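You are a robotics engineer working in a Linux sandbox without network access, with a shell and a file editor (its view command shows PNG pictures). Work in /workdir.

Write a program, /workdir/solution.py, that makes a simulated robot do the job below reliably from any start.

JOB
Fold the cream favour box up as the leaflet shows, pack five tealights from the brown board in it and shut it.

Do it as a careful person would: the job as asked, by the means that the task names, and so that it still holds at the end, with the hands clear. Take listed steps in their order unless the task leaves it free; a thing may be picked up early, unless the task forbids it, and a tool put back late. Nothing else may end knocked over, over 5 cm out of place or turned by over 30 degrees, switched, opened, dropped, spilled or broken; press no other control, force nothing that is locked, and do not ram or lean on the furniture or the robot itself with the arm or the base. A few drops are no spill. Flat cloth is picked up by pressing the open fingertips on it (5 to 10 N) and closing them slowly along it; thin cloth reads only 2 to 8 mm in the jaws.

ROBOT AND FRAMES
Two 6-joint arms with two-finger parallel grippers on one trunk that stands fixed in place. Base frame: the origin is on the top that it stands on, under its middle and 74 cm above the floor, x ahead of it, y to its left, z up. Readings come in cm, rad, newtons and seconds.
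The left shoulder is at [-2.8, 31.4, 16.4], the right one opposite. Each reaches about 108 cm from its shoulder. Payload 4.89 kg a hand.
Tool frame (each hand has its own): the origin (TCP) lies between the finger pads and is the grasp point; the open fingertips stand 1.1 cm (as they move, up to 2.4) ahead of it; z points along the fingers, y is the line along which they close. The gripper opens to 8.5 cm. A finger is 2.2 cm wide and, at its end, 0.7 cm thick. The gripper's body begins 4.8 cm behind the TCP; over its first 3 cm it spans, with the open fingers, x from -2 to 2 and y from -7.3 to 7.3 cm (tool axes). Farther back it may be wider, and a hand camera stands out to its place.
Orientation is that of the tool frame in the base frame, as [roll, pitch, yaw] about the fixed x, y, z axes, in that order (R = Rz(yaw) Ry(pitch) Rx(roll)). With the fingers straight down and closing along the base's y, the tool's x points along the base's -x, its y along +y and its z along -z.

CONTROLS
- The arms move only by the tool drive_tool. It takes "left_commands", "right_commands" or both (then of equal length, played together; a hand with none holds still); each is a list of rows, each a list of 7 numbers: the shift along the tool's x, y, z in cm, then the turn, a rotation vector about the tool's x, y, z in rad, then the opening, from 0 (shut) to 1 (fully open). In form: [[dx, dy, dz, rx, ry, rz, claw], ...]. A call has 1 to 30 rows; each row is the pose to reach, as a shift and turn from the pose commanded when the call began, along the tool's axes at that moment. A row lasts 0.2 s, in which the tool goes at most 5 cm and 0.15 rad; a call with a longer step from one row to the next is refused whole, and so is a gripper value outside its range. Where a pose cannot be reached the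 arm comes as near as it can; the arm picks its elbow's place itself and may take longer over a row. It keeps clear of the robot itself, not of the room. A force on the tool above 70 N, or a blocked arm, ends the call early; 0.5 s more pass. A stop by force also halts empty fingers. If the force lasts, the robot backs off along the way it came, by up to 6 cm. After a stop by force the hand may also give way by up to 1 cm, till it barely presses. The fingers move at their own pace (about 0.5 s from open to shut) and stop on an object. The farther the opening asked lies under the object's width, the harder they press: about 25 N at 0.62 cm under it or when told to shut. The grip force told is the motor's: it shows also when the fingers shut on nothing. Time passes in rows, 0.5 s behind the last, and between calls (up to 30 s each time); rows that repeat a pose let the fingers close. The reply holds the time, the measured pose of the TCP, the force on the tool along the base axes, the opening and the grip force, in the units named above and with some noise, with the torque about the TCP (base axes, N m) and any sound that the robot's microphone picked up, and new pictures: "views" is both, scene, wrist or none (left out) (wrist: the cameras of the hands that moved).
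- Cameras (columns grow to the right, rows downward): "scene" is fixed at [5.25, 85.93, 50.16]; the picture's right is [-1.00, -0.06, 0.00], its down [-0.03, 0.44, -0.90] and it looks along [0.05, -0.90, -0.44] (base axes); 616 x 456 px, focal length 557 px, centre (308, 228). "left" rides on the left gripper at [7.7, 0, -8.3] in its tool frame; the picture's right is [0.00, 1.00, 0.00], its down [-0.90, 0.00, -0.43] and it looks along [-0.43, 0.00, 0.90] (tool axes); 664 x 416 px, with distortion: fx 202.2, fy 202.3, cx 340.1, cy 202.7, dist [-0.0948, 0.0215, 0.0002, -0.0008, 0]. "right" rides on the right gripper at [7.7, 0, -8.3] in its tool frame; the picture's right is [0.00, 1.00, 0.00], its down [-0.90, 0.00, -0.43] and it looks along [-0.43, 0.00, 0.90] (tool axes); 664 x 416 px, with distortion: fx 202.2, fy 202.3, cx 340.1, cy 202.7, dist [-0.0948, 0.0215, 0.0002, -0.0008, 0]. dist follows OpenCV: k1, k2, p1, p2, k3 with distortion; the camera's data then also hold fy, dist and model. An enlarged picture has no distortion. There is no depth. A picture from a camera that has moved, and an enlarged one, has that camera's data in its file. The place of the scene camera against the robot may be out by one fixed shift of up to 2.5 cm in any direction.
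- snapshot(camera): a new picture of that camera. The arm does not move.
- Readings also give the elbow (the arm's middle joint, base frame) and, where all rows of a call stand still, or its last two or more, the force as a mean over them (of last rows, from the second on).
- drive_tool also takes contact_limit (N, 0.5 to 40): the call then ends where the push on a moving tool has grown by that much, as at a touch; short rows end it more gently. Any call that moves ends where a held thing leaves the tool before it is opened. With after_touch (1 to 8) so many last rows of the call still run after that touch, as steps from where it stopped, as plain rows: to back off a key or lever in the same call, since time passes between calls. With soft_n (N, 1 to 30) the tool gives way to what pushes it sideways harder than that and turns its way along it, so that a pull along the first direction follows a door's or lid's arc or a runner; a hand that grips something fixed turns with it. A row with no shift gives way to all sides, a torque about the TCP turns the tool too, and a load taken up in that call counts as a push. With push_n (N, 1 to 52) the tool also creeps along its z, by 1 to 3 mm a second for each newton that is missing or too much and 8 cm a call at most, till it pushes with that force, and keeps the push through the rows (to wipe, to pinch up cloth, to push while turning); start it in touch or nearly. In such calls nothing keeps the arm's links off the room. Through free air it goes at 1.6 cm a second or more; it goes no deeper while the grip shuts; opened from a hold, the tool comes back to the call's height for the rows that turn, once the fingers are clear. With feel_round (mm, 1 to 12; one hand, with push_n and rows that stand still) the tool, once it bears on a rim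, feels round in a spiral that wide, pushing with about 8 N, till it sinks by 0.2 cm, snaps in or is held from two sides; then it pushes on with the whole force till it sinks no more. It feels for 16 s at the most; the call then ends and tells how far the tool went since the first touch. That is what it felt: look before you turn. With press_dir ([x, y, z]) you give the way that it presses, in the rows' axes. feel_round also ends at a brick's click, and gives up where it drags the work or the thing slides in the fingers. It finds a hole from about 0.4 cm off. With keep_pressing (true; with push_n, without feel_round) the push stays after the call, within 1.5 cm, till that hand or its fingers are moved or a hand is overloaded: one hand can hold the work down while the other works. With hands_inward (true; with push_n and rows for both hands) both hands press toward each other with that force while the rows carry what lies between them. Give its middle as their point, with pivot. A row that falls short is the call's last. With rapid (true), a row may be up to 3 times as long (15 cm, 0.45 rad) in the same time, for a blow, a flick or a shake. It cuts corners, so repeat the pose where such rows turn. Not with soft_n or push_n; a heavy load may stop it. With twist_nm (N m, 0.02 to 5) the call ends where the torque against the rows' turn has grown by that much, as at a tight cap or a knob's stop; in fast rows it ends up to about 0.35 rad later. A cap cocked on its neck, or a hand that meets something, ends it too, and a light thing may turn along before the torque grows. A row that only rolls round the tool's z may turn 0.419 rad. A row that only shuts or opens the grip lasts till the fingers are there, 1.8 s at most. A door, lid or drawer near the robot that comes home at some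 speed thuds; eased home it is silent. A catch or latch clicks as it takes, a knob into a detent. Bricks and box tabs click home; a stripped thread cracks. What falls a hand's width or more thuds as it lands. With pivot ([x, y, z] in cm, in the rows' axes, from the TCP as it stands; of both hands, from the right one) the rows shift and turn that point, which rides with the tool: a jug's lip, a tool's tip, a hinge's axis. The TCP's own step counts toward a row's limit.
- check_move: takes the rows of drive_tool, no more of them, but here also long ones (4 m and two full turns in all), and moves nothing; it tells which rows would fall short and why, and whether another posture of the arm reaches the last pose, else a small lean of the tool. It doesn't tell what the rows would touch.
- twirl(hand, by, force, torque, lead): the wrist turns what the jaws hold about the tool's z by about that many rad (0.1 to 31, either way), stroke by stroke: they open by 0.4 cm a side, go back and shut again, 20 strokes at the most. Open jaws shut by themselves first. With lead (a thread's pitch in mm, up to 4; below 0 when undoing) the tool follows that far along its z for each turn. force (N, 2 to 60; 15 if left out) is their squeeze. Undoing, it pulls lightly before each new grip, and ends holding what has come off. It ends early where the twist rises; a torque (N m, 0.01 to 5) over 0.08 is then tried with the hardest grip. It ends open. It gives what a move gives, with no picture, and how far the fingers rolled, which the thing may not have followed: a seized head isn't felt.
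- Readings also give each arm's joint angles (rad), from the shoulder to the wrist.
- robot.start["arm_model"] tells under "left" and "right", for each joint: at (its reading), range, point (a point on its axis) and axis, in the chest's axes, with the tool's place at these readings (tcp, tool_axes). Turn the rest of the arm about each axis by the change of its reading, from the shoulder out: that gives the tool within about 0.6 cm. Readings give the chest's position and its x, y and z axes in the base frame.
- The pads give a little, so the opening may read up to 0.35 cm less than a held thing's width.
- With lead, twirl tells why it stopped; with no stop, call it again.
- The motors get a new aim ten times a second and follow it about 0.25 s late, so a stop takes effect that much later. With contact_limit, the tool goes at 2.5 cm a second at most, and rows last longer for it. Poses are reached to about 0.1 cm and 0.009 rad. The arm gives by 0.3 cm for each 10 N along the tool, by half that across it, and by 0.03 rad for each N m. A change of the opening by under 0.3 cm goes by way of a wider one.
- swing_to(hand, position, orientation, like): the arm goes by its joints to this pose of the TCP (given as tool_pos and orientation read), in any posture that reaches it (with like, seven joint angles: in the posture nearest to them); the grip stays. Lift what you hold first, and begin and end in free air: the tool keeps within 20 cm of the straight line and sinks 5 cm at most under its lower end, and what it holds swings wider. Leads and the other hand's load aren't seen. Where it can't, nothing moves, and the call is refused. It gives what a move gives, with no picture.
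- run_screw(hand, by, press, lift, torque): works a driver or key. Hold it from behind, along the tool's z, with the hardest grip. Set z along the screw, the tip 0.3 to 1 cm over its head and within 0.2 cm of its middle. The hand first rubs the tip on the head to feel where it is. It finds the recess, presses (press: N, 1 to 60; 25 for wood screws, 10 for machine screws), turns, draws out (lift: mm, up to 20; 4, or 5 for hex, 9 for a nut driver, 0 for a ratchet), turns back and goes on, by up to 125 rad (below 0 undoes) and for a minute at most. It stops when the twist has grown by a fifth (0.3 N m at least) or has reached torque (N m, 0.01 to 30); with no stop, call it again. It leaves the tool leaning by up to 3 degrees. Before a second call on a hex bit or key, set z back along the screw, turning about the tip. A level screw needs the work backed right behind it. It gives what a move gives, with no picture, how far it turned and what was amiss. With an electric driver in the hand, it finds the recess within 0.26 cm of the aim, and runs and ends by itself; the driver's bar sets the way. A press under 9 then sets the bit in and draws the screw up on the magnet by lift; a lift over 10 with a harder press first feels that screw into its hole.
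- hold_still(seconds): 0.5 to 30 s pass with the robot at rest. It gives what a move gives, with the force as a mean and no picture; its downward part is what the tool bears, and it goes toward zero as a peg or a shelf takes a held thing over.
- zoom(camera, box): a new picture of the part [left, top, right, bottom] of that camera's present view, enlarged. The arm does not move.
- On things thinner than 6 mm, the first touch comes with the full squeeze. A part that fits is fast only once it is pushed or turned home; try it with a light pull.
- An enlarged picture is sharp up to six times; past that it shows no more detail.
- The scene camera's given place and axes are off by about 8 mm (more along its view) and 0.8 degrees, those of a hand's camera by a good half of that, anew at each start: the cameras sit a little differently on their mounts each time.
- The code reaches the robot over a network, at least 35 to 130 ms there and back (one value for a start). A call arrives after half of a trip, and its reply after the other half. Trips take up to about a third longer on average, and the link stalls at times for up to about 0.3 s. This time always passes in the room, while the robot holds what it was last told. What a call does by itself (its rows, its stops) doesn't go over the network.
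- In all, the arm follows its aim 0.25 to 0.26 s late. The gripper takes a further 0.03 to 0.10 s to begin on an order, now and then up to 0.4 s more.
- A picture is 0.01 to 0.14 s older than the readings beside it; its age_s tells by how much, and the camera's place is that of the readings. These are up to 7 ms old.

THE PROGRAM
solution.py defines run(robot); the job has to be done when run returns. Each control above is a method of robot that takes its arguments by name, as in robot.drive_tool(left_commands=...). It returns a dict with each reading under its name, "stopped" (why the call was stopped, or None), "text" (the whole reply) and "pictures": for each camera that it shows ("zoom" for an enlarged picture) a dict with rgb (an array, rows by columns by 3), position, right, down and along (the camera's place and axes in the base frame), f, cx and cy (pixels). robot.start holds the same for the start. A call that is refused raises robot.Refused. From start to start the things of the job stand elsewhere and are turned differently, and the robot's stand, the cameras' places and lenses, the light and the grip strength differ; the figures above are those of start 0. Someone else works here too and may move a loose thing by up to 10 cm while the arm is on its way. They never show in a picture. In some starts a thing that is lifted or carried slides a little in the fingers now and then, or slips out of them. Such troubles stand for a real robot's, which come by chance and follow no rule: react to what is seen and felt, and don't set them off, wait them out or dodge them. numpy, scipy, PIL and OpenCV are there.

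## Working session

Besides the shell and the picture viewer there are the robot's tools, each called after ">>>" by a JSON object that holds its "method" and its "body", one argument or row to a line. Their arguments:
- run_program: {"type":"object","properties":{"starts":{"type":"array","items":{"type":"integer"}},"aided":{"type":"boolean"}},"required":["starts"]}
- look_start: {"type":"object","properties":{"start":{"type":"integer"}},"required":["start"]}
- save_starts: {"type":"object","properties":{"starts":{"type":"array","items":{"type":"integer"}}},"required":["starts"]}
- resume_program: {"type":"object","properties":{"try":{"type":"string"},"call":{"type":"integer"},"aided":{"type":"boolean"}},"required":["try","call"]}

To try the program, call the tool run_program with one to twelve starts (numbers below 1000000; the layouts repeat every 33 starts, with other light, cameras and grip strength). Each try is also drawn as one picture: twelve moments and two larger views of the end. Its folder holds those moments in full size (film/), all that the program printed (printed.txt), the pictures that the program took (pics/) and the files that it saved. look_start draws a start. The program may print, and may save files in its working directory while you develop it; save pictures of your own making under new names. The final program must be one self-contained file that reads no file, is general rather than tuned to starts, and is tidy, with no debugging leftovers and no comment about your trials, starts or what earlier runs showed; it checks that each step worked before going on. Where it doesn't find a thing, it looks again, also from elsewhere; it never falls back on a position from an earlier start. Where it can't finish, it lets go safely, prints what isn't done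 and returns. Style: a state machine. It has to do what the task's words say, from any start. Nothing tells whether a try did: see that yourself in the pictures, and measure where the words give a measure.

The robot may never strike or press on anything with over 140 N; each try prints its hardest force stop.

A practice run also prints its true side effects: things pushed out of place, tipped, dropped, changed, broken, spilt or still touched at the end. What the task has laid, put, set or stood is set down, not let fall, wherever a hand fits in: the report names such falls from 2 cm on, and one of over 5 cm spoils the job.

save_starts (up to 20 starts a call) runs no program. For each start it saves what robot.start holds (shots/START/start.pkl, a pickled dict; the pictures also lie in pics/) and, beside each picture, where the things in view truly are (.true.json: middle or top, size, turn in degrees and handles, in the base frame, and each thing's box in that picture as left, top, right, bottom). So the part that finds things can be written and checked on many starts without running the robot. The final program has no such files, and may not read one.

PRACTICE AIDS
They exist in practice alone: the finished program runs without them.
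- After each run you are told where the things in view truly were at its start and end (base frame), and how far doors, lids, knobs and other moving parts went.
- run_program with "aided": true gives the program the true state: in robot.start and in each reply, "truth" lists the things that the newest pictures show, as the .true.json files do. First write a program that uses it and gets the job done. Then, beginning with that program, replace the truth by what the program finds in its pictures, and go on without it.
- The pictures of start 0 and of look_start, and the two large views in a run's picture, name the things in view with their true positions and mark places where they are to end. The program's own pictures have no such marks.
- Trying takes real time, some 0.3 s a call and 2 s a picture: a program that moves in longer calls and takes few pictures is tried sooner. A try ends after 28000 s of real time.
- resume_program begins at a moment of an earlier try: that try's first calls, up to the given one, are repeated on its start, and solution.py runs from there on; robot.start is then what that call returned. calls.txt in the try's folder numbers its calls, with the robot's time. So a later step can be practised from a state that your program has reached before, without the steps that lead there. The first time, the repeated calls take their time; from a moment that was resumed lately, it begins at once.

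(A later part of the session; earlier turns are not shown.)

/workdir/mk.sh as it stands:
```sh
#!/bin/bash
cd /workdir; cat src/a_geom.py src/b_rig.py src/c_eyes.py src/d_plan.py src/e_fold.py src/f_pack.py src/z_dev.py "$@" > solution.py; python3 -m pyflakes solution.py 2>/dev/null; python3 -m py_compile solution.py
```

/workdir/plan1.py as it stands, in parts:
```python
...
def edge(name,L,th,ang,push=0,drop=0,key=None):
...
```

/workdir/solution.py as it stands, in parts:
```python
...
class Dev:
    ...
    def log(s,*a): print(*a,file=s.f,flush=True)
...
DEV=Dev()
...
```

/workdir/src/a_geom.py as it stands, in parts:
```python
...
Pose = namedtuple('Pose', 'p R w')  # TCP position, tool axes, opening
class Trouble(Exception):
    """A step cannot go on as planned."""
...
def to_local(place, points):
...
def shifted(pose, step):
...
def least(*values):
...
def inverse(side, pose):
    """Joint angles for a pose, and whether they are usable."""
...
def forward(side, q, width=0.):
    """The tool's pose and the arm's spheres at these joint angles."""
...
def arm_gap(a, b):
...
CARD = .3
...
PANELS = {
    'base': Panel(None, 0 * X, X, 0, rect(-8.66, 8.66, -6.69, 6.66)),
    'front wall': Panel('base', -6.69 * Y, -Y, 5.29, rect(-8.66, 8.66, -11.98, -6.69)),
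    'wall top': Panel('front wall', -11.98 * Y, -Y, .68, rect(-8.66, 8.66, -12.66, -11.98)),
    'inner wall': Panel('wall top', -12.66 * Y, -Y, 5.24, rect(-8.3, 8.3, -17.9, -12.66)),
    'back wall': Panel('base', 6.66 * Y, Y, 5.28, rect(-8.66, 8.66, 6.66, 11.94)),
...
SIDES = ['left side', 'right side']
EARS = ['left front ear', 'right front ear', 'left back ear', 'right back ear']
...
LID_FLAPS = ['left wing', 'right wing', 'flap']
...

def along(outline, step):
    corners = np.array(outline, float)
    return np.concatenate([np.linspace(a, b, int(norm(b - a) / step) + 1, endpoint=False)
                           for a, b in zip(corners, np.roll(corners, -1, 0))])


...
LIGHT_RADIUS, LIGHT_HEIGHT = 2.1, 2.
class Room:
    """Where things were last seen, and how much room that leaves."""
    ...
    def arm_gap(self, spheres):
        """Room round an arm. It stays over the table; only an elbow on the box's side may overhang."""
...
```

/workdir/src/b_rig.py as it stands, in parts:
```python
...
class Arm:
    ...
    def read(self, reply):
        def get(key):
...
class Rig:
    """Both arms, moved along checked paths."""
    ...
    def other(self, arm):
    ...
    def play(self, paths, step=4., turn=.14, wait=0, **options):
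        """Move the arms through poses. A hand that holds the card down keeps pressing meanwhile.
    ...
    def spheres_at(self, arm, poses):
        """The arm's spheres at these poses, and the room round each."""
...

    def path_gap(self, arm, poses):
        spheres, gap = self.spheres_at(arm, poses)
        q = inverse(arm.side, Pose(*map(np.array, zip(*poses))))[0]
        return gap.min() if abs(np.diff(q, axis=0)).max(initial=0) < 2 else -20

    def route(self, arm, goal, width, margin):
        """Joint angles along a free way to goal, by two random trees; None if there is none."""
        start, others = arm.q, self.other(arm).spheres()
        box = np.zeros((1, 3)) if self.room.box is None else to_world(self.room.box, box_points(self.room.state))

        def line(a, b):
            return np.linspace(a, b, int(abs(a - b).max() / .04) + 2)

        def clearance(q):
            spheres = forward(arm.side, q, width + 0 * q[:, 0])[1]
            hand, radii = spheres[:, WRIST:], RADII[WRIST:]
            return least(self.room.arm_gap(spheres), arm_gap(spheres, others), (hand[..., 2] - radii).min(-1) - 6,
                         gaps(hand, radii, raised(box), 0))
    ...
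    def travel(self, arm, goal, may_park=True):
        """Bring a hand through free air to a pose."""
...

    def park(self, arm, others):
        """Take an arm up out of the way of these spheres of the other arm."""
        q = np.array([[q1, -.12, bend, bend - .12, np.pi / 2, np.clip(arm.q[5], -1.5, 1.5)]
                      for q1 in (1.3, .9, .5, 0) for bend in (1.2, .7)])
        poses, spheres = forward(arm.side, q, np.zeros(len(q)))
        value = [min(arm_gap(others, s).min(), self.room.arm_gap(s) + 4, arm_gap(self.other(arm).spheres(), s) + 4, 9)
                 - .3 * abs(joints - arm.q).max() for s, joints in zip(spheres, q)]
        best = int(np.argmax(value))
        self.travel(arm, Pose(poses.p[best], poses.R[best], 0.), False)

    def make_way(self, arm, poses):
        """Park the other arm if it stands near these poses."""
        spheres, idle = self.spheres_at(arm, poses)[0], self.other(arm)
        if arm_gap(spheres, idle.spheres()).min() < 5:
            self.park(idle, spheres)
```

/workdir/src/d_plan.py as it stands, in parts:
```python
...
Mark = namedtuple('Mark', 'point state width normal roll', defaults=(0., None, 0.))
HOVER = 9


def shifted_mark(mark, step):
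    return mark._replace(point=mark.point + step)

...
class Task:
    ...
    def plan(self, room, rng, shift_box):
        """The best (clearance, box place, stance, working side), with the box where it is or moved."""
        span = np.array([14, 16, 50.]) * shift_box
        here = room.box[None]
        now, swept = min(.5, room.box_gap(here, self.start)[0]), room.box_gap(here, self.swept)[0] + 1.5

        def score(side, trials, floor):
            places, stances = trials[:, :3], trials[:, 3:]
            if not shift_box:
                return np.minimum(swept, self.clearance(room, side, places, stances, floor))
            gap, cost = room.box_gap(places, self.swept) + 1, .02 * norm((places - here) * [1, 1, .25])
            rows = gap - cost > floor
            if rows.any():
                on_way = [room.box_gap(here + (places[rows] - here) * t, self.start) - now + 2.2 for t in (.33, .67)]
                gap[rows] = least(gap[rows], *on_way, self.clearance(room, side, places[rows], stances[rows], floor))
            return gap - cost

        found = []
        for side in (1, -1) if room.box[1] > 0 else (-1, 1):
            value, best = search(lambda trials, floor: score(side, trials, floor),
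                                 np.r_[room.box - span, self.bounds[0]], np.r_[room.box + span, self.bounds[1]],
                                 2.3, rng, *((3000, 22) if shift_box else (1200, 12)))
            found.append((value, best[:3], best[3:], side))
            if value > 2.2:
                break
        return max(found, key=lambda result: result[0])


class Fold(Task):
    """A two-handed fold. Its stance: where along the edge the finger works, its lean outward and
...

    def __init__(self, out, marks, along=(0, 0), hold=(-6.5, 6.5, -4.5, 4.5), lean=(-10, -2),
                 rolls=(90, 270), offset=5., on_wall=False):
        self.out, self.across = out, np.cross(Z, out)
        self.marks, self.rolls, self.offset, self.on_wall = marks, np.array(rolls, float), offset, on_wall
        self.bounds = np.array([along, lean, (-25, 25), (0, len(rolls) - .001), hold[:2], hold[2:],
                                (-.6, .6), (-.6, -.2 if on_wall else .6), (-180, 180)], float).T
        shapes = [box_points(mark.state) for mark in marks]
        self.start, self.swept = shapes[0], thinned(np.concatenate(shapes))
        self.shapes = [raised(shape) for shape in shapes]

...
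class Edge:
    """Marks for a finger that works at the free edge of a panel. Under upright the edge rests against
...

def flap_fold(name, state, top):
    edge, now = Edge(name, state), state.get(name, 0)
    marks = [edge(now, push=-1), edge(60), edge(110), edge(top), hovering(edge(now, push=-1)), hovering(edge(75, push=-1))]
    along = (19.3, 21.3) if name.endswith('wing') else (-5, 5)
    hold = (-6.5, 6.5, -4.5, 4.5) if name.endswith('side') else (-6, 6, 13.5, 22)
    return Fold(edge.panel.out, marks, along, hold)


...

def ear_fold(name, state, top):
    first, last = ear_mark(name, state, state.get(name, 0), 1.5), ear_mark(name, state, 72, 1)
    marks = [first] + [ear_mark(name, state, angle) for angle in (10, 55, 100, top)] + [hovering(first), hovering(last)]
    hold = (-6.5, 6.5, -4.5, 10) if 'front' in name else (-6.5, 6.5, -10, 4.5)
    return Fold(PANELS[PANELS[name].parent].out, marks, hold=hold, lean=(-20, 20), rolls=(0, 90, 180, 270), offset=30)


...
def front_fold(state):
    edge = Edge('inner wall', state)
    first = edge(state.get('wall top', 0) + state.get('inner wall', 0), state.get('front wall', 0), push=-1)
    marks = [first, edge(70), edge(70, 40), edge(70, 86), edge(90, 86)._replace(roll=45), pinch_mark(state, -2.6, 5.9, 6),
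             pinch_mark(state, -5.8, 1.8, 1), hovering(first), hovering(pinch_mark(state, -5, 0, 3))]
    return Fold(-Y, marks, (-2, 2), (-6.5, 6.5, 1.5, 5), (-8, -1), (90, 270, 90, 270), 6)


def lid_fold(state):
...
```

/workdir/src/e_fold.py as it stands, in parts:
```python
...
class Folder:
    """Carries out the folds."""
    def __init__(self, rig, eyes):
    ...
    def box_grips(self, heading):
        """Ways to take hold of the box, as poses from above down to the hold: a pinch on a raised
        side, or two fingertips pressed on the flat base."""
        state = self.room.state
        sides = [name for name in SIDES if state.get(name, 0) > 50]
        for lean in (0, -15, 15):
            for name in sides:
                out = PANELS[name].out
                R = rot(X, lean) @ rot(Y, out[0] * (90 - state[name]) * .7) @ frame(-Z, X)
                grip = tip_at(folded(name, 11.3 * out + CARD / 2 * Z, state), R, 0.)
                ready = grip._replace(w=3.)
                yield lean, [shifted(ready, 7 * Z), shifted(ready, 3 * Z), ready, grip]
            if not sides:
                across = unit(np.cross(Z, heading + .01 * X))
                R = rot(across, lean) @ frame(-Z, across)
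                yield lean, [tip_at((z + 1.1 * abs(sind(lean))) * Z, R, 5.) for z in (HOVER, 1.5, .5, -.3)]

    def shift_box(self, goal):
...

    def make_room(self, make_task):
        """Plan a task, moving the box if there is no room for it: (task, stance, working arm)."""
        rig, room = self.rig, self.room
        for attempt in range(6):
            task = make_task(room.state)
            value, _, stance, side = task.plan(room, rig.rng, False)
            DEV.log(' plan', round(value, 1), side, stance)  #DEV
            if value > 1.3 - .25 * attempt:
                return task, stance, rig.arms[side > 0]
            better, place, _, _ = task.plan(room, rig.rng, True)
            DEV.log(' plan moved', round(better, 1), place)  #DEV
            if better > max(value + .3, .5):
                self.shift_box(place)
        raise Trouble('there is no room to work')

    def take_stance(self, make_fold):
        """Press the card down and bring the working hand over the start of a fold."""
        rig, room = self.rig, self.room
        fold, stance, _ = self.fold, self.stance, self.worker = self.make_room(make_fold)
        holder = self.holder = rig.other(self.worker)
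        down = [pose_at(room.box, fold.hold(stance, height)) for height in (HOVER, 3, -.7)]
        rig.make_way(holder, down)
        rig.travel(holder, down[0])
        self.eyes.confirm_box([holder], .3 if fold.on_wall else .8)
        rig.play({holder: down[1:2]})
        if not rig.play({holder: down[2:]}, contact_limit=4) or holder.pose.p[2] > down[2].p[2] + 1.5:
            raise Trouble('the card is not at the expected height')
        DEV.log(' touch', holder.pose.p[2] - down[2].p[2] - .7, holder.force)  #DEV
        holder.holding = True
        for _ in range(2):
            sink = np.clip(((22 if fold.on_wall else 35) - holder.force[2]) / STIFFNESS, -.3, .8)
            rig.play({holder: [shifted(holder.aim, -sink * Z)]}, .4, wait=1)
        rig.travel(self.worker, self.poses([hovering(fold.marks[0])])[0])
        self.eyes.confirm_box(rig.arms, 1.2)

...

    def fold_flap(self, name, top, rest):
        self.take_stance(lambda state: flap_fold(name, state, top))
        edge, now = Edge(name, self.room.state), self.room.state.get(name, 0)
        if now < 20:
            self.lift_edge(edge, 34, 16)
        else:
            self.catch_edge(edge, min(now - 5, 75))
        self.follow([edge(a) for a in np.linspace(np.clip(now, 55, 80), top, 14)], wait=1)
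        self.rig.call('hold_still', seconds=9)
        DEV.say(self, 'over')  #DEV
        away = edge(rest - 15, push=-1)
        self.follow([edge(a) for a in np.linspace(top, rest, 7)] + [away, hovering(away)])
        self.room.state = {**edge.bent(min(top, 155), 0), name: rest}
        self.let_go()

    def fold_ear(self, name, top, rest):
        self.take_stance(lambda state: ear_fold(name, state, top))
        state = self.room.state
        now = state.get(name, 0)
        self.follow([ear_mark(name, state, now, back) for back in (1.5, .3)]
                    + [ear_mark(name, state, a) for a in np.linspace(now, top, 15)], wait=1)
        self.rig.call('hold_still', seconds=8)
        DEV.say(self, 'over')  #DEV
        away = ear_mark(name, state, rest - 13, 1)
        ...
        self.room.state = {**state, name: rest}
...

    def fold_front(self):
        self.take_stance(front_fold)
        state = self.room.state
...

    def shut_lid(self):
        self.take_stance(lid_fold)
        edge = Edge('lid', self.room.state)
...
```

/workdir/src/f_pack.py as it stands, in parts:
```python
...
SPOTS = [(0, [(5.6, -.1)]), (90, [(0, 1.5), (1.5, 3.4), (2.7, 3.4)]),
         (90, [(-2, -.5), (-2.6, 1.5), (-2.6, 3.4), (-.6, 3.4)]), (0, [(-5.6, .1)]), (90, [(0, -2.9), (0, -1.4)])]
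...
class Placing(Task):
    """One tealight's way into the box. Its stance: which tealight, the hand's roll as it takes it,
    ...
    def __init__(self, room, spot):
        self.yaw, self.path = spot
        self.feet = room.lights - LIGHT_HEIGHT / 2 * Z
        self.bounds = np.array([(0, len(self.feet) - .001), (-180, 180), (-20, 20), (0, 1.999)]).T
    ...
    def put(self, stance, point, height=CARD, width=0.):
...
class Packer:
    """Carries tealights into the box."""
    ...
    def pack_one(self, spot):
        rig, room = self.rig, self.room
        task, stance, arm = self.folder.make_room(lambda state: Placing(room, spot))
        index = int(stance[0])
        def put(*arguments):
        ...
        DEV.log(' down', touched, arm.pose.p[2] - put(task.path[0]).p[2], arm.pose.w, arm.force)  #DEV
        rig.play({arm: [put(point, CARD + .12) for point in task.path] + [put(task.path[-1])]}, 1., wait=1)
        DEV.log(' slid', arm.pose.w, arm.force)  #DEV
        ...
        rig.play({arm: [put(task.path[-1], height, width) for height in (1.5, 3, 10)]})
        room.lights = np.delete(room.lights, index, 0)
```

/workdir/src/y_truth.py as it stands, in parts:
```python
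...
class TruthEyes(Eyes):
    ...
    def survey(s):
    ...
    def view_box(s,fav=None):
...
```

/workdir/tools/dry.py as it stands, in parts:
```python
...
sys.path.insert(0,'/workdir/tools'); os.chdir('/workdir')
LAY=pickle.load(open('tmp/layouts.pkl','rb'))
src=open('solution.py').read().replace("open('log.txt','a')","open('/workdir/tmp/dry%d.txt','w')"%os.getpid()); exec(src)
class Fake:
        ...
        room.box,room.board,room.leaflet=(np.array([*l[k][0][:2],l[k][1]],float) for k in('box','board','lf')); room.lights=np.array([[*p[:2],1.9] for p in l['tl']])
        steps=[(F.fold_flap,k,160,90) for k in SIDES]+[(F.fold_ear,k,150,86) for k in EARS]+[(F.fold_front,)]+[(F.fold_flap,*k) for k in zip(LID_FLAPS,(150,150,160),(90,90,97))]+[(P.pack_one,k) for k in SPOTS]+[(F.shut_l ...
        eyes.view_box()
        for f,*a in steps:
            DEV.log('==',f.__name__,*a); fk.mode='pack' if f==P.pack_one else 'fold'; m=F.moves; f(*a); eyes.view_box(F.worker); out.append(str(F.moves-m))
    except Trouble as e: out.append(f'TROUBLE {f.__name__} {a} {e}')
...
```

>>> {"method": "run_program", "body": {
  "starts": [1,3,2],
  "aided": true
}}

```text
start 1: the program ran to its end; ended at 95 s after 63 calls; force stops 1, the hardest at 70 N; side effects: none; picture: runs/036_start1/film.png
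truly, at the start (base frame, cm): cream favour box middle [18.1, 16.4, 0.2], turned 149.0 degrees; tealight middle [8.1, -24.6, 1.9], turned -115.0 degrees; cream favour box inside top [18.0, 16.3, 0.3], turned 149.0 degrees; tealight middle [24.0, -26.8, 1.9], turned -64.0 degrees; tealight middle [16.7, -21.2, 1.9], turned -98.0 degrees; tealight middle [9.3, -15.7, 1.9], turned -132.0 degrees; tealight middle [25.2, -17.9, 1.9], turned -81.0 degrees; box leaflet middle [47.1, 3.3, 13.3], turned -95.0 degrees; cream favour box left side middle [27.8, 10.5, 0.2], turned to -0.0 degrees (shut 90.0, open 0.0); cream favour box left front ear middle [32.6, 18.4, 0.2], turned to -0.0 degrees (shut 90.0, open 0.0); cream favour box left back ear middle [22.9, 2.7, 0.2], turned to 0.0 degrees (shut 90.0, open 0.0); cream favour box left lid wing middle [17.2, -4.6, 0.2], turned to 0.0 degrees (shut 90.0, open 0.0); cream favour box front wall middle [23.0, 24.4, 0.2], turned to -0.0 degrees (shut 90.0, open 0.0); cream favour box wall top middle [24.5, 26.9, 0.2], turned to -0.0 degrees (shut 90.0, open 0.0)
truly, at the end (base frame, cm): cream favour box middle [13.1, 10.1, 0.2], turned 149.0 degrees; tealight middle [8.1, -25.0, 1.9], turned -114.0 degrees; cream favour box inside top [13.0, 10.0, 0.3], turned 149.0 degrees; tealight middle [24.0, -26.9, 1.9], turned -63.0 degrees; tealight middle [16.5, -21.5, 1.9], turned -97.0 degrees; tealight middle [9.1, -16.8, 1.9], turned -125.0 degrees; tealight middle [25.0, -17.9, 1.9], turned -80.0 degrees; cream favour box inner wall middle [17.0, 16.5, 5.9], turned to 5.4 degrees (shut 90.0, open 0.0); cream favour box wall top middle [18.3, 18.6, 4.3], turned to 94.7 degrees (shut 90.0, open 0.0); cream favour box front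 wall middle [17.5, 17.3, 2.1], turned to 47.1 degrees (shut 90.0, open 0.0); cream favour box back wall middle [8.2, 2.1, 0.2], turned to -0.1 degrees (shut 90.0, open 0.0); cream favour box right side middle [3.4, 16.0, 0.2], turned to 0.0 degrees (shut 90.0, open 0.0); cream favour box right back ear middle [-1.4, 8.1, 0.2], turned to 0.9 degrees (shut 90.0, open 0.0); cream favour box right front ear middle [8.3, 23.9, 0.2], turned to 0.4 degrees (shut 90.0, open 0.0); cream favour box left side middle [22.8, 4.2, 0.2], turned to -0.1 degrees (shut 90.0, open 0.0); cream favour box lid middle [3.7, -5.3, 1.2], turned to 9.5 degrees (shut 90.0, open 0.0)
truly, parts that move: cream favour box left side turns from 90 (shut) to 0 (open) degrees: -0 at the start, -0.1 to 0.1 on the way, -0.1 at the end; cream favour box left front ear turns from 90 (shut) to 0 (open) degrees: -0 at the start, -0 to 0.5 on the way, 0.5 at the end; cream favour box left back ear turns from 90 (shut) to 0 (open) degrees: 0 at the start, 0 to 1.3 on the way, 1.3 at the end; cream favour box left lid wing turns from 90 (shut) to 0 (open) degrees: 0 at the start, 0 to 0 on the way, 0 at the end; cream favour box front wall turns from 90 (shut) to 0 (open) degrees: -0 at the start, -0 to 88.2 on the way, 47.1 at the end; cream favour box wall top turns from 90 (shut) to 0 (open) degrees: -0 at the start, -0 to 158.3 on the way, 94.7 at the end; cream favour box back wall turns from 90 (shut) to 0 (open) degrees: -0 at the start, -0.1 to 11.7 on the way, -0.1 at the end; cream favour box right side turns from 90 (shut) to 0 (open) degrees: -0 at the start, -0 to 0.3 on the way, 0 at the end

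start 3: the program ran to its end; ended at 70 s after 21 calls; force stops 0; side effects: none; picture: runs/036_start3/film.png
truly, at the start (base frame, cm): cream favour box middle [11.7, 27.3, 0.2], turned -168.0 degrees; tealight middle [17.8, -11.9, 1.9], turned -9.0 degrees; tealight middle [19.0, -30.3, 1.9], turned -43.0 degrees; tealight middle [10.9, -26.4, 1.9], turned -60.0 degrees; tealight middle [25.9, -15.8, 1.9], turned 8.0 degrees; tealight middle [18.4, -21.1, 1.9], turned -26.0 degrees; box leaflet middle [46.7, 14.0, 13.3], turned -90.0 degrees; cream favour box left lid wing middle [25.4, 11.4, 0.2], turned to 0.0 degrees (shut 90.0, open 0.0); cream favour box left back ear middle [24.6, 20.6, 0.2], turned to 0.0 degrees (shut 90.0, open 0.0)
truly, at the end (base frame, cm): cream favour box middle [11.7, 27.3, 0.2], turned -168.0 degrees; tealight middle [17.8, -11.9, 1.9], turned -9.0 degrees; cream favour box inside top [11.7, 27.2, 0.3], turned -168.0 degrees; tealight middle [19.0, -30.3, 1.9], turned -43.0 degrees; tealight middle [10.9, -26.4, 1.9], turned -60.0 degrees; tealight middle [25.9, -15.8, 1.9], turned 8.0 degrees; tealight middle [18.4, -21.1, 1.9], turned -26.0 degrees; cream favour box back wall middle [13.6, 18.2, 0.2], turned to -0.0 degrees (shut 90.0, open 0.0); cream favour box left side middle [22.7, 29.6, 0.2], turned to -0.0 degrees (shut 90.0, open 0.0); cream favour box left back ear middle [24.6, 20.6, 0.2], turned to 0.0 degrees (shut 90.0, open 0.0); cream favour box front wall middle [9.8, 36.5, 0.2], turned to -0.0 degrees (shut 90.0, open 0.0); cream favour box lid middle [15.4, 9.6, 0.2], turned to -0.0 degrees (shut 90.0, open 0.0); cream favour box right side middle [0.6, 25.0, 0.2], turned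 to -0.0 degrees (shut 90.0, open 0.0); cream favour box right back ear middle [2.5, 16.0, 0.2], turned to 0.0 degrees (shut 90.0, open 0.0); cream favour box left front ear middle [20.8, 38.7, 0.2], turned to -0.0 degrees (shut 90.0, open 0.0); cream favour box left lid wing middle [25.4, 11.4, 0.2], turned to 0.0 degrees (shut 90.0, open 0.0)
truly, parts that move: cream favour box left lid wing turns from 90 (shut) to 0 (open) degrees: 0 at the start, 0 to 0 on the way, 0 at the end; cream favour box left back ear turns from 90 (shut) to 0 (open) degrees: 0 at the start, 0 to 0 on the way, 0 at the end; cream favour box back wall turns from 90 (shut) to 0 (open) degrees: -0 at the start, -0 to -0 on the way, -0 at the end; cream favour box left side turns from 90 (shut) to 0 (open) degrees: -0 at the start, -0 to -0 on the way, -0 at the end; cream favour box front wall turns from 90 (shut) to 0 (open) degrees: -0 at the start, -0 to -0 on the way, -0 at the end; cream favour box lid turns from 90 (shut) to 0 (open) degrees: -0 at the start, -0 to -0 on the way, -0 at the end; cream favour box right side turns from 90 (shut) to 0 (open) degrees: -0 at the start, -0 to -0 on the way, -0 at the end; cream favour box right back ear turns from 90 (shut) to 0 (open) degrees: 0 at the start, 0 to 0 on the way, 0 at the end

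start 2: the program ran to its end; ended at 450 s after 197 calls; force stops 0; side effects: favour right dust is still touched; picture: runs/036_start2/film.png
truly, at the start (base frame, cm): cream favour box middle [16.7, 24.6, 0.2], turned 165.0 degrees; cream favour box inside top [16.7, 24.4, 0.3], turned 165.0 degrees; tealight middle [18.5, -24.4, 1.9], turned -58.0 degrees; tealight middle [18.9, -15.4, 1.9], turned -75.0 degrees; box leaflet middle [43.8, 15.7, 13.3], turned -104.0 degrees; cream favour box left back ear middle [25.3, 12.8, 0.2], turned to 0.0 degrees (shut 90.0, open 0.0); cream favour box left side middle [27.7, 21.7, 0.2], turned to -0.0 degrees (shut 90.0, open 0.0)
truly, at the end (base frame, cm): cream favour box middle [18.4, 21.0, 0.2], turned 166.0 degrees; tealight middle [12.6, 23.1, 1.3], turned -98.0 degrees; cream favour box inside top [18.3, 20.9, 0.3], turned 166.0 degrees; tealight middle [11.5, 18.3, 1.3], turned -55.0 degrees; tealight middle [17.5, 17.4, 1.3], turned -50.0 degrees; tealight middle [23.0, 18.2, 2.4], turned -74.0 degrees; tealight middle [18.7, 22.5, 1.3], turned 150.0 degrees; cream favour box back wall middle [16.2, 12.0, 0.2], turned to 0.0 degrees (shut 90.0, open 0.0); cream favour box left side middle [29.4, 18.3, 0.2], turned to 0.5 degrees (shut 90.0, open 0.0); cream favour box left back ear middle [27.2, 9.4, 0.2], turned to 0.4 degrees (shut 90.0, open 0.0); cream favour box front wall middle [20.6, 30.1, 0.2], turned to 0.0 degrees (shut 90.0, open 0.0); box leaflet middle [43.8, 15.7, 13.3], turned -104.0 degrees; cream favour box left front ear middle [31.6, 27.3, 0.2], turned to 0.3 degrees (shut 90.0, open 0.0); cream favour box left lid wing middle [22.1, 1.1, 2.1], turned to 85.9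 degrees (shut 90.0, open 0.0); cream favour box right side middle [7.4, 23.7, 0.2], turned to 0.4 degrees (shut 90.0, open 0.0); cream favour box wall top middle [21.3, 33.0, 0.2], turned to -0.0 degrees (shut 90.0, open 0.0)
truly, parts that move: cream favour box left back ear turns from 90 (shut) to 0 (open) degrees: 0 at the start, 0 to 0.4 on the way, 0.4 at the end; cream favour box left side turns from 90 (shut) to 0 (open) degrees: -0 at the start, -0 to 0.5 on the way, 0.5 at the end; cream favour box back wall turns from 90 (shut) to 0 (open) degrees: -0 at the start, -0.2 to 0.1 on the way, 0 at the end; cream favour box front wall turns from 90 (shut) to 0 (open) degrees: -0 at the start, -0 to 0.1 on the way, 0 at the end; cream favour box left front ear turns from 90 (shut) to 0 (open) degrees: -0 at the start, -0 to 0.3 on the way, 0.3 at the end; cream favour box right side turns from 90 (shut) to 0 (open) degrees: -0 at the start, -0 to 0.5 on the way, 0.4 at the end; cream favour box wall top turns from 90 (shut) to 0 (open) degrees: -0 at the start, -0 to -0 on the way, -0 at the end; cream favour box right back ear turns from 90 (shut) to 0 (open) degrees: 0 at the start, 0 to 0.4 on the way, 0.4 at the end
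```

```bash
cd /workdir; for d in $(ls -d runs/* | tail -3); do echo "#### $d"; cat $d/log.txt | grep -v "stop: .*by as much" | cut -c1-200; done
```

```text
#### runs/036_start1
survey [ 18.1  16.4 149. ] [ 16.6 -21.3  82. ] [ 47.1   3.3 -95. ] 5
[9] t=9.2 view left [ 18.1  16.4 149. ] 
== fold_front
 plan 1.4 1 [ -0.6   -5.63 -20.05   2.78   3.65   2.74   0.28   0.49 152.33]
 touch -0.15036007987858047 [ 0.6 -1.2  2.7]
  [20] preload f [ 8.2 -0.8  1.4] w 0.0 hf 33.4  
  [21] stroke 1 f [ 6.  -2.1  3.3] w 0.0 hf 33.8  
  [22] rest f [0.1 0.5 0.3] w 0.0 hf 33.1 inner wall=2.8 wall top=7.9 
  [24] stroke 2 f [6.7 2.1 3.4] w 0.0 hf 32.9 inner wall=17.7 wall top=32.0 
  [26] bent f [ 3.2 -1.5  2. ] w 0.0 hf 33.9 wall top=42.4 front wall=4.5 
  [28] rise f [1.6 0.6 3.5] w 0.0 hf 33.8 inner wall=15.3 wall top=48.1 front wall=59.9 
  [30] up f [-0.2 -0.7  2.8] w 0.0 hf 32.7 front wall=86.2 
  [32] over f [-0.1  1.   3.5] w 0.0 hf 33.3 wall top=66.7 
  [34] rolled f [ 0.3 -0.5  1.3] w 0.0 hf 33.3 inner wall=13.4 wall top=75.1 front wall=83.7 
  [36] open f [-0.8 -1.   2.2] w 6.06 hf 33.1 wall top=79.9 front wall=86.4 
  [38] catch f [0.6 1.5 2.3] w 4.34 hf 32.8 wall top=96.6 front wall=88.2 
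  [40] tuck (-4.3, 2.2) None f [0.2 0.1 1.8] w 2.58 hf 32.6 wall top=136.8 front wall=86.6 
  [42] tuck (-4.8, 2.2) None f [-2.7 -0.7  2.5] w 2.29 hf 32.4 wall top=140.2 inner wall=11.6 
  [44] tuck (-5.3, 2.45) None f [-4.7 -0.4 -0.6] w 2.23 hf 33.8  
  [46] tuck (-5.85, 2.7) None f [-7.3 -0.3 -4.7] w 2.2 hf 32.3 wall top=144.6 front wall=83.4 inner wall=9.1 
  [49] tuck (-5.85, 2.9) 0 f [-5.9  0.3 -6.9] w 2.17 hf 35.8  
  [51] lift f [-6.8  1.  -7.6] w 2.06 hf 38.4 back wall=2.2 right back ear=2.1 
  [53] out f [-8.1  0.5 -8.2] w 2.06 hf 36.6 wall top=148.4 front wall=79.5 
   stop: stopped in row 2 (left hand): the force on the tool passed its limit at 70 N (the readings are from after the  | 
TROUBLE stopped in row 2 (left hand): the force on the tool passed its limit at 70 N (the readings are from after the stop); the commanded pose is now the measured one
[59] t=69.2 view right [ 13.8  11.1 148. ] wall top=156.4 front wall=39.6 inner wall=16.7 back wall=11.6
== fold_front
 plan -1.0 1 [  -1.06   -3.52  -22.85    0.22    3.35    1.53    0.6     0.13 -129.92]
 plan moved 2.0 [ 12.21  13.07 133.59]
 shift right 2.9 [ 13.8  11.1 148. ] -> [ 12.21  13.07 133.59]
MOVED [ 13.1  10.1 149. ] 1.2369316876852987
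TROUBLE the box has moved
[64] t=95.3 view right [ 13.1  10.1 149. ] inner wall=5.4 wall top=94.7 front wall=47.1 back wall=-0.1 lid=9.5
#### runs/036_start2
survey [ 16.7  24.6 165. ] [ 10.7 -19.5  87. ] [  43.8   15.7 -104. ] 5
[10] t=12.9 view right [ 16.7  24.6 165. ] 
== fold_flap left wing 150 90
 plan 2.4 1 [ 19.87  -8.48 -19.54   1.24   2.58  16.24   0.31  -0.05  43.02]
 touch -0.10621280824722379 [ 0.2 -0.6  1.2]
  [23] preload f [23.  -2.4  1.3] w 0.0 hf 34.9  
  [24] stroke 1 f [14.9 -4.4  6.7] w 0.0 hf 34.7  
  [25] rest f [-0.2  0.3 -0.2] w 0.0 hf 34.3 left wing=11.7 
  [27] stroke 2 f [12.4 -1.6  8.9] w 0.0 hf 34.5 left wing=50.9 
  [30] over f [ 1.4 -0.1  1.7] w 0.0 hf 34.1 left wing=145.1 
[38] t=72.3 view right [ 16.7  24.6 165. ] left wing=86.1
== fold_flap right wing 150 90
 plan 1.5 1 [ 19.57  -9.5  -18.93   1.85  -5.65  17.09  -0.24  -0.58 100.23]
 touch -0.1316107446167416 [ 0.3 -1.   2.1]
  [51] preload f [20.9  3.3  2. ] w 0.0 hf 32.0  
  [52] stroke 1 f [12.1  4.3  4. ] w 0.0 hf 30.7  
  [53] rest f [-0.8  0.1 -0.1] w 0.0 hf 31.3 right wing=11.1 
  [55] stroke 2 f [13.5  1.5  9.5] w 0.0 hf 30.8 right wing=46.9 
  [58] over f [ 3.1 -1.4  2.4] w 0.0 hf 31.8 right wing=143.5 
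[65] t=130.3 view right [ 16.7  24.7 165. ] 
== fold_flap flap 160 97
 plan -0.3 1 [-2.87 -4.51  5.95  1.68 -2.32 13.92 -0.45 -0.25 -5.11]
 plan moved 2.3 [ 16.54  25.17 178.06]
 shift right 2.9 [ 16.7  24.7 165. ] -> [ 16.54  25.17 178.06]
[74] t=153.7 view right [ 16.7  24.7 165. ] right wing=85.2
 plan -0.3 1 [ -2.57 -10.     9.77   1.15   1.63  15.31   0.56   0.04 180.  ]
 plan moved 2.3 [ 20.2   26.8  166.44]
 shift right 2.9 [ 16.7  24.7 165. ] -> [ 20.2   26.8  166.44]
   stop: stopped in row 3 (right hand): the held thing left the tool; the commanded pose is now the measured one | 
[85] t=178.3 view right [ 19.5  26.6 165. ] 
 plan 2.4 1 [  -4.48   -3.97    9.64    1.21   -4.48   14.22   -0.23   -0.6  -180.  ]
 touch -0.14418155082902895 [0.5 0.6 0.8]
  [97] preload f [17.7  3.5  8.1] w 0.01 hf 37.7  
  [98] stroke 1 f [12.6  1.7  4. ] w 0.01 hf 36.9  
  [99] rest f [ 0.9 -0.1  0.2] w 0.01 hf 37.0 flap=11.5 
  [101] stroke 2 f [ 7.1 -1.2  5. ] w 0.01 hf 38.3 flap=51.8 
  [104] over f [0.8 0.4 1.8] w 0.01 hf 37.2 flap=159.9 
[112] t=235.7 view right [ 19.6  26.5 165. ] 
== pack_one (0, [(5.6, -0.1)])
 plan 2.3 1 [   3.59 -180.      7.31    0.07]
 lifted 4.19 [-0.5  0.6  0.2] False
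 carried 4.19 [ 0.7  0.3 -0.9] False
 down True -0.09384482230175895 4.19 [-0.1  0.1  0.3]
 slid 4.19 [0.7 0.1 0.2]
 open 4.84 [ 0.5  0.3 -0.2]
[126] t=259.9 view right [ 19.6  26.5 165. ] 
[[  5.51  -0.08   1.3 ]
 [-12.11  49.45   1.9 ]
 [  3.4   52.99   1.9 ]
 [  5.44  44.22   1.9 ]
 [ -3.33  46.83   1.9 ]]
== pack_one (90, [(0, 1.5), (1.5, 3.4), (2.7, 3.4)])
 plan 2.2 1 [  1.08  50.61 -11.31   1.86]
 lifted 4.17 [-0.1  0.3 -1.4] False
 carried 4.17 [-0.4  0.3 -0.1] False
 down True 0.40127434515795946 4.17 [-0.2 -0.2 -0.9]
 slid 4.17 [ 2.2 -1.4  7.8]
 open 4.89 [-0.3  0.1 -0.2]
[140] t=289.6 view right [ 19.6  26.5 165. ] 
[[ 5.51 -0.08  1.3 ]
 [ 2.61  3.39  1.3 ]
 [ 3.4  52.99  1.9 ]
 [ 5.44 44.22  1.9 ]
 [-3.33 46.83  1.9 ]]
== pack_one (90, [(-2, -0.5), (-2.6, 1.5), (-2.6, 3.4), (-0.6, 3.4)])
 plan 1.3 -1 [ 2.36 26.09 20.    1.1 ]
 lifted 4.16 [-0.4 -0.4 -1.1] False
 carried 4.16 [-0.4  0.2  0.3] False
 down False 0.052092556477104424 4.16 [ 0.1  0.  -0.4]
 slid 4.16 [ 0.2  0.2 -0.3]
 open 4.82 [-0.5  0.4  0.2]
[156] t=332.0 view right [ 19.6  26.5 165. ] 
[[ 5.9  -0.39  1.3 ]
 [ 5.32  3.7   1.3 ]
 [-0.71  3.43  1.3 ]
 [ 5.44 44.22  1.9 ]
 [ 3.4  52.99  1.9 ]]
== pack_one (0, [(-5.6, 0.1)])
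 plan 2.3 -1 [  1.87 -65.5   -5.64   1.63]
 lifted 4.15 [ 0.4  0.  -1. ] False
 carried 4.15 [-0.3 -0.7  0.5] False
 down True -0.17115759867107672 4.15 [ 0.5 -1.1  1.7]
 slid 4.15 [ 0.6 -0.2 -1. ]
 open 4.84 [ 0.8 -0.1  0.5]
[172] t=377.7 view right [ 19.6  26.5 165. ] 
[[ 5.9  -0.39  1.3 ]
 [ 5.32  3.7   1.3 ]
 [-0.71  3.43  1.3 ]
 [-5.19  0.06  1.3 ]
 [ 5.44 44.22  1.9 ]]
== pack_one (90, [(0, -2.9), (0, -1.4)])
 plan -1.0 1 [  0.35  83.62 -20.     1.11]
 plan moved 2.1 [ 17.16  16.22 173.83]
 shift right 2.9 [ 19.6  26.5 165. ] -> [ 17.16  16.22 173.83]
   stop: stopped in row 3 (right hand): the held thing left the tool; the commanded pose is now the measured one | 
[183] t=409.3 view right [ 18.4  21.  166. ] 
 plan 1.2 -1 [  0.93 -20.62 -17.54   0.47]
 lifted 4.2 [-0.2  0.6 -1. ] False
 carry by route
 carried 4.2 [ 0.3  0.  -1. ] False
 down True 0.27144289035246905 4.2 [-0.5  0.1  1.3]
 slid 4.2 [-2.5  1.7  6.9]
 open 4.84 [-0.7  0.  -0.3]
[198] t=449.9 view right [ 18.4  21.  166. ] 
[[ 6.14 -0.63  1.3 ]
 [ 6.04  4.29  1.3 ]
 [ 0.    3.71  1.3 ]
 [-5.14  1.6   2.4 ]
 [ 0.07 -1.53  1.3 ]]
#### runs/036_start3
survey [  11.7   27.3 -168. ] [ 18.3 -21.1 -26. ] [ 46.7  14.  -90. ] 5
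[10] t=14.4 view right [  11.7   27.3 -168. ] 
== fold_front
 plan -8.0 1 [ -1.82  -7.04 -24.34   1.98   4.21   1.61   0.51   0.6   10.22]
 plan moved 2.0 [  18.29   22.6  -214.  ]
 shift right 2.9 [  11.7   27.3 -168. ] -> [  18.29   22.6  -214.  ]
   note: right hand out of reach, approached as far as the arm can: row 1 (row 1: the arm would meet the other arm; short by 2.9 cm and 0.0 rad)
   stop: a pose was out of reach | right hand out of reach, approached as far as the arm can: row 1 (row 1: the arm would meet the other arm; short by 2.9 cm and 0.0 rad)
TROUBLE a pose was out of reach
[17] t=42.6 view right [  11.7   27.3 -168. ] 
== fold_front
 plan -8.0 1 [  -2.     -7.63  -23.65    0.35   -3.02    1.72    0.32    0.32 -138.96]
 plan moved 2.0 [  18.4    21.71 -213.17]
 shift right 2.9 [  11.7   27.3 -168. ] -> [  18.4    21.71 -213.17]
   note: right hand out of reach, approached as far as the arm can: row 4 (row 4: the arm would meet the other arm; short by 0.7 cm and 0.035 rad)
   stop: a pose was out of reach | right hand out of reach, approached as far as the arm can: row 4 (row 4: the arm would meet the other arm; short by 0.7 cm and 0.035 rad)
TROUBLE a pose was out of reach
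[22] t=70.3 view right [  11.7   27.3 -168. ] 
```

```bash
cd /workdir; python3 - <<'EOF'
import re
def sub(p,a,b,n=1):
    s=open(p).read(); assert a in s,(p,a); open(p,'w').write(s.replace(a,b) if n==0 else s.replace(a,b,n))
def cut(p,a,b,new):
    s=open(p).read(); i=s.index(a); j=s.index(b,i); open(p,'w').write(s[:i]+new+s[j:])
cut('src/b_rig.py','    def path_gap','    def route','''    def path_gap(self, arm, poses):
        """The room round an arm along these poses, with the other arm parked at its best."""
        spheres, gap = self.spheres_at(arm, poses)
        q = inverse(arm.side, Pose(*map(np.array, zip(*poses))))[0]
        if gap.min() < 0 or abs(np.diff(q, axis=0)).max(initial=0) > 2:
            return min(gap.min(), -1)
        return min(gap.min(), self.parkings(self.other(arm), spheres[::3])[2].max() - 1)

    def parkings(self, arm, others):
        """Raised postures of an arm: joint angles, poses, and their gaps to these spheres of the other arm."""
        q = np.array([[q1, -.12, bend, bend - .12, np.pi / 2, np.clip(arm.q[5], -1.5, 1.5)]
                      for q1 in (1.7, 1.3, .9, .5, 0, -.4) for bend in (1.2, .7)])
        poses, spheres = forward(arm.side, q, np.zeros(len(q)))
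        gap = arm_gap(others[:, None], spheres[None]).min(0)
        return q, poses, np.where(self.room.arm_gap(spheres) > 1.5, gap, -20)

''')
cut('src/b_rig.py','    def park(self','    def make_way','''    def park(self, arm, others):
        """Take an arm up out of the way of these spheres of the other arm."""
        q, poses, gap = self.parkings(arm, others)
        now = self.parkings(arm, self.other(arm).spheres()[None])[2]
        best = np.argmax(least(gap, 9) - .3 * abs(q - arm.q).max(1) - 20 * (now < 1))
        self.travel(arm, Pose(poses.p[best], poses.R[best], 0.), False)

''')
sub('src/d_plan.py',"span = np.array([14, 16, 50.]) * shift_box","span = np.array([14, 16, 50. * bool(standing_sides(room.state))]) * shift_box")
sub('src/a_geom.py',"def along(outline","def standing_sides(state):\n    return [name for name in SIDES if state.get(name, 0) > 50]\n\n\ndef along(outline")
sub('src/e_fold.py',"sides = [name for name in SIDES if state.get(name, 0) > 50]","sides = standing_sides(state)")
cut('src/e_fold.py','    def make_room','    def take_stance','''    def make_room(self, make_tasks):
        """Plan one of some tasks, moving the box if there is no room for any: (task, stance, working arm)."""
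        rig, room = self.rig, self.room
        for attempt in range(6):
            tasks, values = make_tasks(room.state), []
            for task in tasks:
                value, _, stance, side = task.plan(room, rig.rng, False)
                DEV.log(' plan', task.name, round(value, 1), side, stance)  #DEV
                if value > 1.3 - .25 * attempt:
                    return task, stance, rig.arms[side > 0]
                values.append(value)
            for i in np.argsort(values)[::-1]:
                value, place, _, _ = tasks[i].plan(room, rig.rng, True)
                DEV.log(' plan moved', tasks[i].name, round(value, 1), place)  #DEV
                if value > max(max(values) + .3, 1.4 - .25 * attempt):
                    self.shift_box(place)
                    break
        raise Trouble('there is no room to work')

''')
sub('src/e_fold.py',"def take_stance(self, make_fold):","def take_stance(self, make_folds):")
sub('src/e_fold.py',"self.make_room(make_fold)","self.make_room(make_folds)")
sub('src/e_fold.py','''    def fold_flap(self, name, top, rest):
        self.take_stance(lambda state: flap_fold(name, state, top))
''','''    def fold_flap(self, names):
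        self.take_stance(lambda state: [flap_fold(name, state) for name in names])
        name = self.fold.name
        top, rest = BENDS[name]
''')
sub('src/e_fold.py','''    def fold_ear(self, name, top, rest):
        self.take_stance(lambda state: ear_fold(name, state, top))
        state = self.room.state
''','''    def fold_ear(self, names):
        self.take_stance(lambda state: [ear_fold(name, state) for name in names])
        name, state = self.fold.name, self.room.state
        top, rest = BENDS[name]
''')
sub('src/e_fold.py',"self.take_stance(front_fold)","self.take_stance(lambda state: [front_fold(state)])")
sub('src/e_fold.py',"self.take_stance(lid_fold)","self.take_stance(lambda state: [lid_fold(state)])")
sub('src/d_plan.py',"def __init__(self, out, marks,","def __init__(self, name, out, marks,")
sub('src/d_plan.py',"self.out, self.across = out, np.cross(Z, out)","self.name, self.out, self.across = name, out, np.cross(Z, out)")
sub('src/d_plan.py',"def flap_fold(name, state, top):\n    edge, now = Edge(name, state), state.get(name, 0)","def flap_fold(name, state):\n    edge, now, top = Edge(name, state), state.get(name, 0), BENDS[name][0]")
sub('src/d_plan.py',"Fold(edge.panel.out,","Fold(name, edge.panel.out,")
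sub('src/d_plan.py',"def ear_fold(name, state, top):\n","def ear_fold(name, state):\n    top = BENDS[name][0]\n")
sub('src/d_plan.py',"Fold(PANELS[PANELS[name]","Fold(name, PANELS[PANELS[name]")
sub('src/d_plan.py',"Fold(-Y,","Fold('inner wall', -Y,")
sub('src/d_plan.py',"Fold(Y,","Fold('lid', Y,")
sub('src/d_plan.py',"HOVER = 9\n","""HOVER = 9
# How far a panel is bent, and where it then comes to rest.
BENDS = {**dict.fromkeys(SIDES, (146, 84)), **dict.fromkeys(EARS, (150, 87)),
         'left wing': (162, 92), 'right wing': (162, 92), 'flap': (166, 98)}
""")
sub('src/f_pack.py',"lambda state: Placing(room, spot)","lambda state: [Placing(room, spot)]")
sub('src/f_pack.py',"        self.yaw, self.path = spot\n","        self.name, (self.yaw, self.path) = 'tealight', spot\n")
cut('src/f_pack.py',"        rig.play({arm: [put(point, CARD + .12)","        room.lights = np.delete",'''        floor = CARD + arm.pose.p[2] - put(task.path[0]).p[2] + .05
        rig.play({arm: [put(point, floor + .12) for point in task.path] + [put(task.path[-1], floor)]}, 1., wait=1)
        DEV.log(' slid', arm.pose.w, arm.force)  #DEV
        width = 2 * LIGHT_RADIUS + .6
        rig.play({arm: [put(task.path[-1], floor, width)]}, wait=3)
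        DEV.log(' open', arm.pose.w, arm.force)  #DEV
        rig.play({arm: [put(task.path[-1], floor + rise, width) for rise in (1.2, 3, 10)]})
''')
sub('tools/dry.py',"steps=[(F.fold_flap,k,160,90) for k in SIDES]+[(F.fold_ear,k,150,86) for k in EARS]+[(F.fold_front,)]+[(F.fold_flap,*k) for k in zip(LID_FLAPS,(150,150,160),(90,90,97))]","steps=[(F.fold_flap,SIDES)]*2+[(F.fold_ear,EARS)]*4+[(F.fold_front,)]+[(F.fold_flap,LID_FLAPS)]*3")
sub('tools/dry.py',"            DEV.log('==',f.__name__,*a); fk.mode","            if a and type(a[0])==list: a=[[k for k in a[0] if room.state.get(k,0)<60]]\n            DEV.log('==',f.__name__,*a); fk.mode")
EOF
cat > src/x1.py <<'EOF'
def attempt(f,*a):
    for k in range(2):
        try: DEV.log('==',f.__name__,*a); f(*a); F.eyes.view_box(F.worker); return
        except Trouble as e:
            DEV.log('TROUBLE',e)
            for arm in F.rig.arms: arm.holding=False
            F.rig.play({arm:[shifted(arm.aim,max(0,14-arm.aim.p[2])*Z)] for arm in F.rig.arms}); F.eyes.view_box()
    raise SystemExit
def run(robot):
    global F
    rig=Rig(robot,Room()); eyes=TruthEyes(rig); F=Folder(rig,eyes); P=Packer(F); room=rig.room
    eyes.survey(); eyes.view_box()
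    def group(f,names):
        for k in range(len(names)+1):
            left=[n for n in names if room.state.get(n,0)<(62 if n in SIDES else 72)]
            if left: attempt(f,left)
    group(F.fold_flap,SIDES); group(F.fold_ear,EARS)
    attempt(F.fold_front)
    if room.state['inner wall']+room.state['wall top']<165: return
    group(F.fold_flap,LID_FLAPS)
    for spot in SPOTS: attempt(P.pack_one,spot); DEV.log(to_local(room.box,np.array([t['centre'] for t in DEV.tl])).round(1).tolist())
    attempt(F.shut_lid)
EOF
./mk.sh src/y_truth.py src/x1.py src/x2.py; cat > tmp/flat.py <<'EOF'
import sys,pickle
exec(open('solution.py').read().replace("open('log.txt','a')","open('/dev/null','w')"))
LAY=pickle.load(open('tmp/layouts.pkl','rb')); rng=np.random.default_rng(0)
for n in map(int,sys.argv[1:]):
    l=LAY[n]; room=Room(); room.table_edge=25 if l['lf'][0][0]<0 else 60
    room.box,room.board,room.leaflet=(np.array([*l[k][0][:2],l[k][1]],float) for k in('box','board','lf')); room.lights=np.array([[*p[:2],1.9] for p in l['tl']])
    v=[flap_fold(k,{}).plan(room,rng,False)[0] for k in SIDES]; m=''
    if max(v)<1.3: m=[(round(r[0],1),(r[1]-room.box).round(1).tolist()) for k in SIDES for r in [flap_fold(k,{}).plan(room,rng,True)]]
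    print(n,np.round(v,1),m,flush=True)
EOF
export OMP_NUM_THREADS=1; (python3 tmp/flat.py $(seq 0 16) > tmp/s1.txt & python3 tmp/flat.py $(seq 17 32) > tmp/s2.txt; wait); cat tmp/s1.txt tmp/s2.txt | sed 's/np.float64//g'; (timeout 500 python3 tools/dry.py 3 &  timeout 500 python3 tools/dry.py 14; wait) 2>&1 | tail -30
```

```text
0 [2. 2.] 
1 [1.3 1.3] 
2 [ 1.7 -4.5] 
3 [ 0.2 -3.5] [((2.3), [2.1, -3.8, 0.0]), ((2.3), [-5.0, -4.7, 0.0])]
4 [1.5 2.4] 
5 [-4.8  2.3] 
6 [-2.5  2.4] 
7 [-1.1 -0.8] [((2.2), [5.4, 1.1, 0.0]), ((2.3), [-7.1, 1.1, 0.0])]
8 [ 1.5 -2.5] 
9 [ 2.2 -3.7] 
10 [ 1.6 -1. ] 
11 [-1.6  2.4] 
12 [ 2.4 -3.1] 
13 [1.8 0.1] 
14 [0.6 0.6] [((2.0), [-6.2, 0.5, 0.0]), ((2.4), [-2.7, -2.2, 0.0])]
15 [ 2.4 -6.3] 
16 [-0.5  2.4] 
17 [2.  1.8] 
18 [-2.   2.4] 
19 [-1.9  2.5] 
20 [-2.8  1.7] 
21 [-1.1 -6. ] [((2.3), [6.5, 0.7, 0.0]), ((2.3), [4.5, 8.1, 0.0])]
22 [-2.2  1.7] 
23 [ 2.3 -4. ] 
24 [ 2.5 -1.5] 
25 [-5.9  2.4] 
26 [ 2.2 -1.1] 
27 [ 2.3 -3.6] 
28 [ 2.3 -3.7] 
29 [ 1.8 -4.2] 
30 [-6.1  2.1] 
31 [ 2.3 -3. ] 
32 [ 2.4 -3.7] 
Traceback (most recent call last):
  File "/workdir/tools/dry.py", line 59, in <module>
    DEV.log('==',f.__name__,*a); fk.mode='pack' if f==P.pack_one else 'fold'; m=F.moves; f(*a); eyes.view_box(F.worker); out.append(str(F.moves-m))
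                                                                                         ~^^^^
  File "<string>", line 920, in fold_front
  File "<string>", line 1138, in tuck
AttributeError: 'Dev' object has no attribute 'layout'
Traceback (most recent call last):
  File "/workdir/tools/dry.py", line 59, in <module>
    DEV.log('==',f.__name__,*a); fk.mode='pack' if f==P.pack_one else 'fold'; m=F.moves; f(*a); eyes.view_box(F.worker); out.append(str(F.moves-m))
                                                                                         ~^^^^
  File "<string>", line 920, in fold_front
  File "<string>", line 1138, in tuck
AttributeError: 'Dev' object has no attribute 'layout'
```

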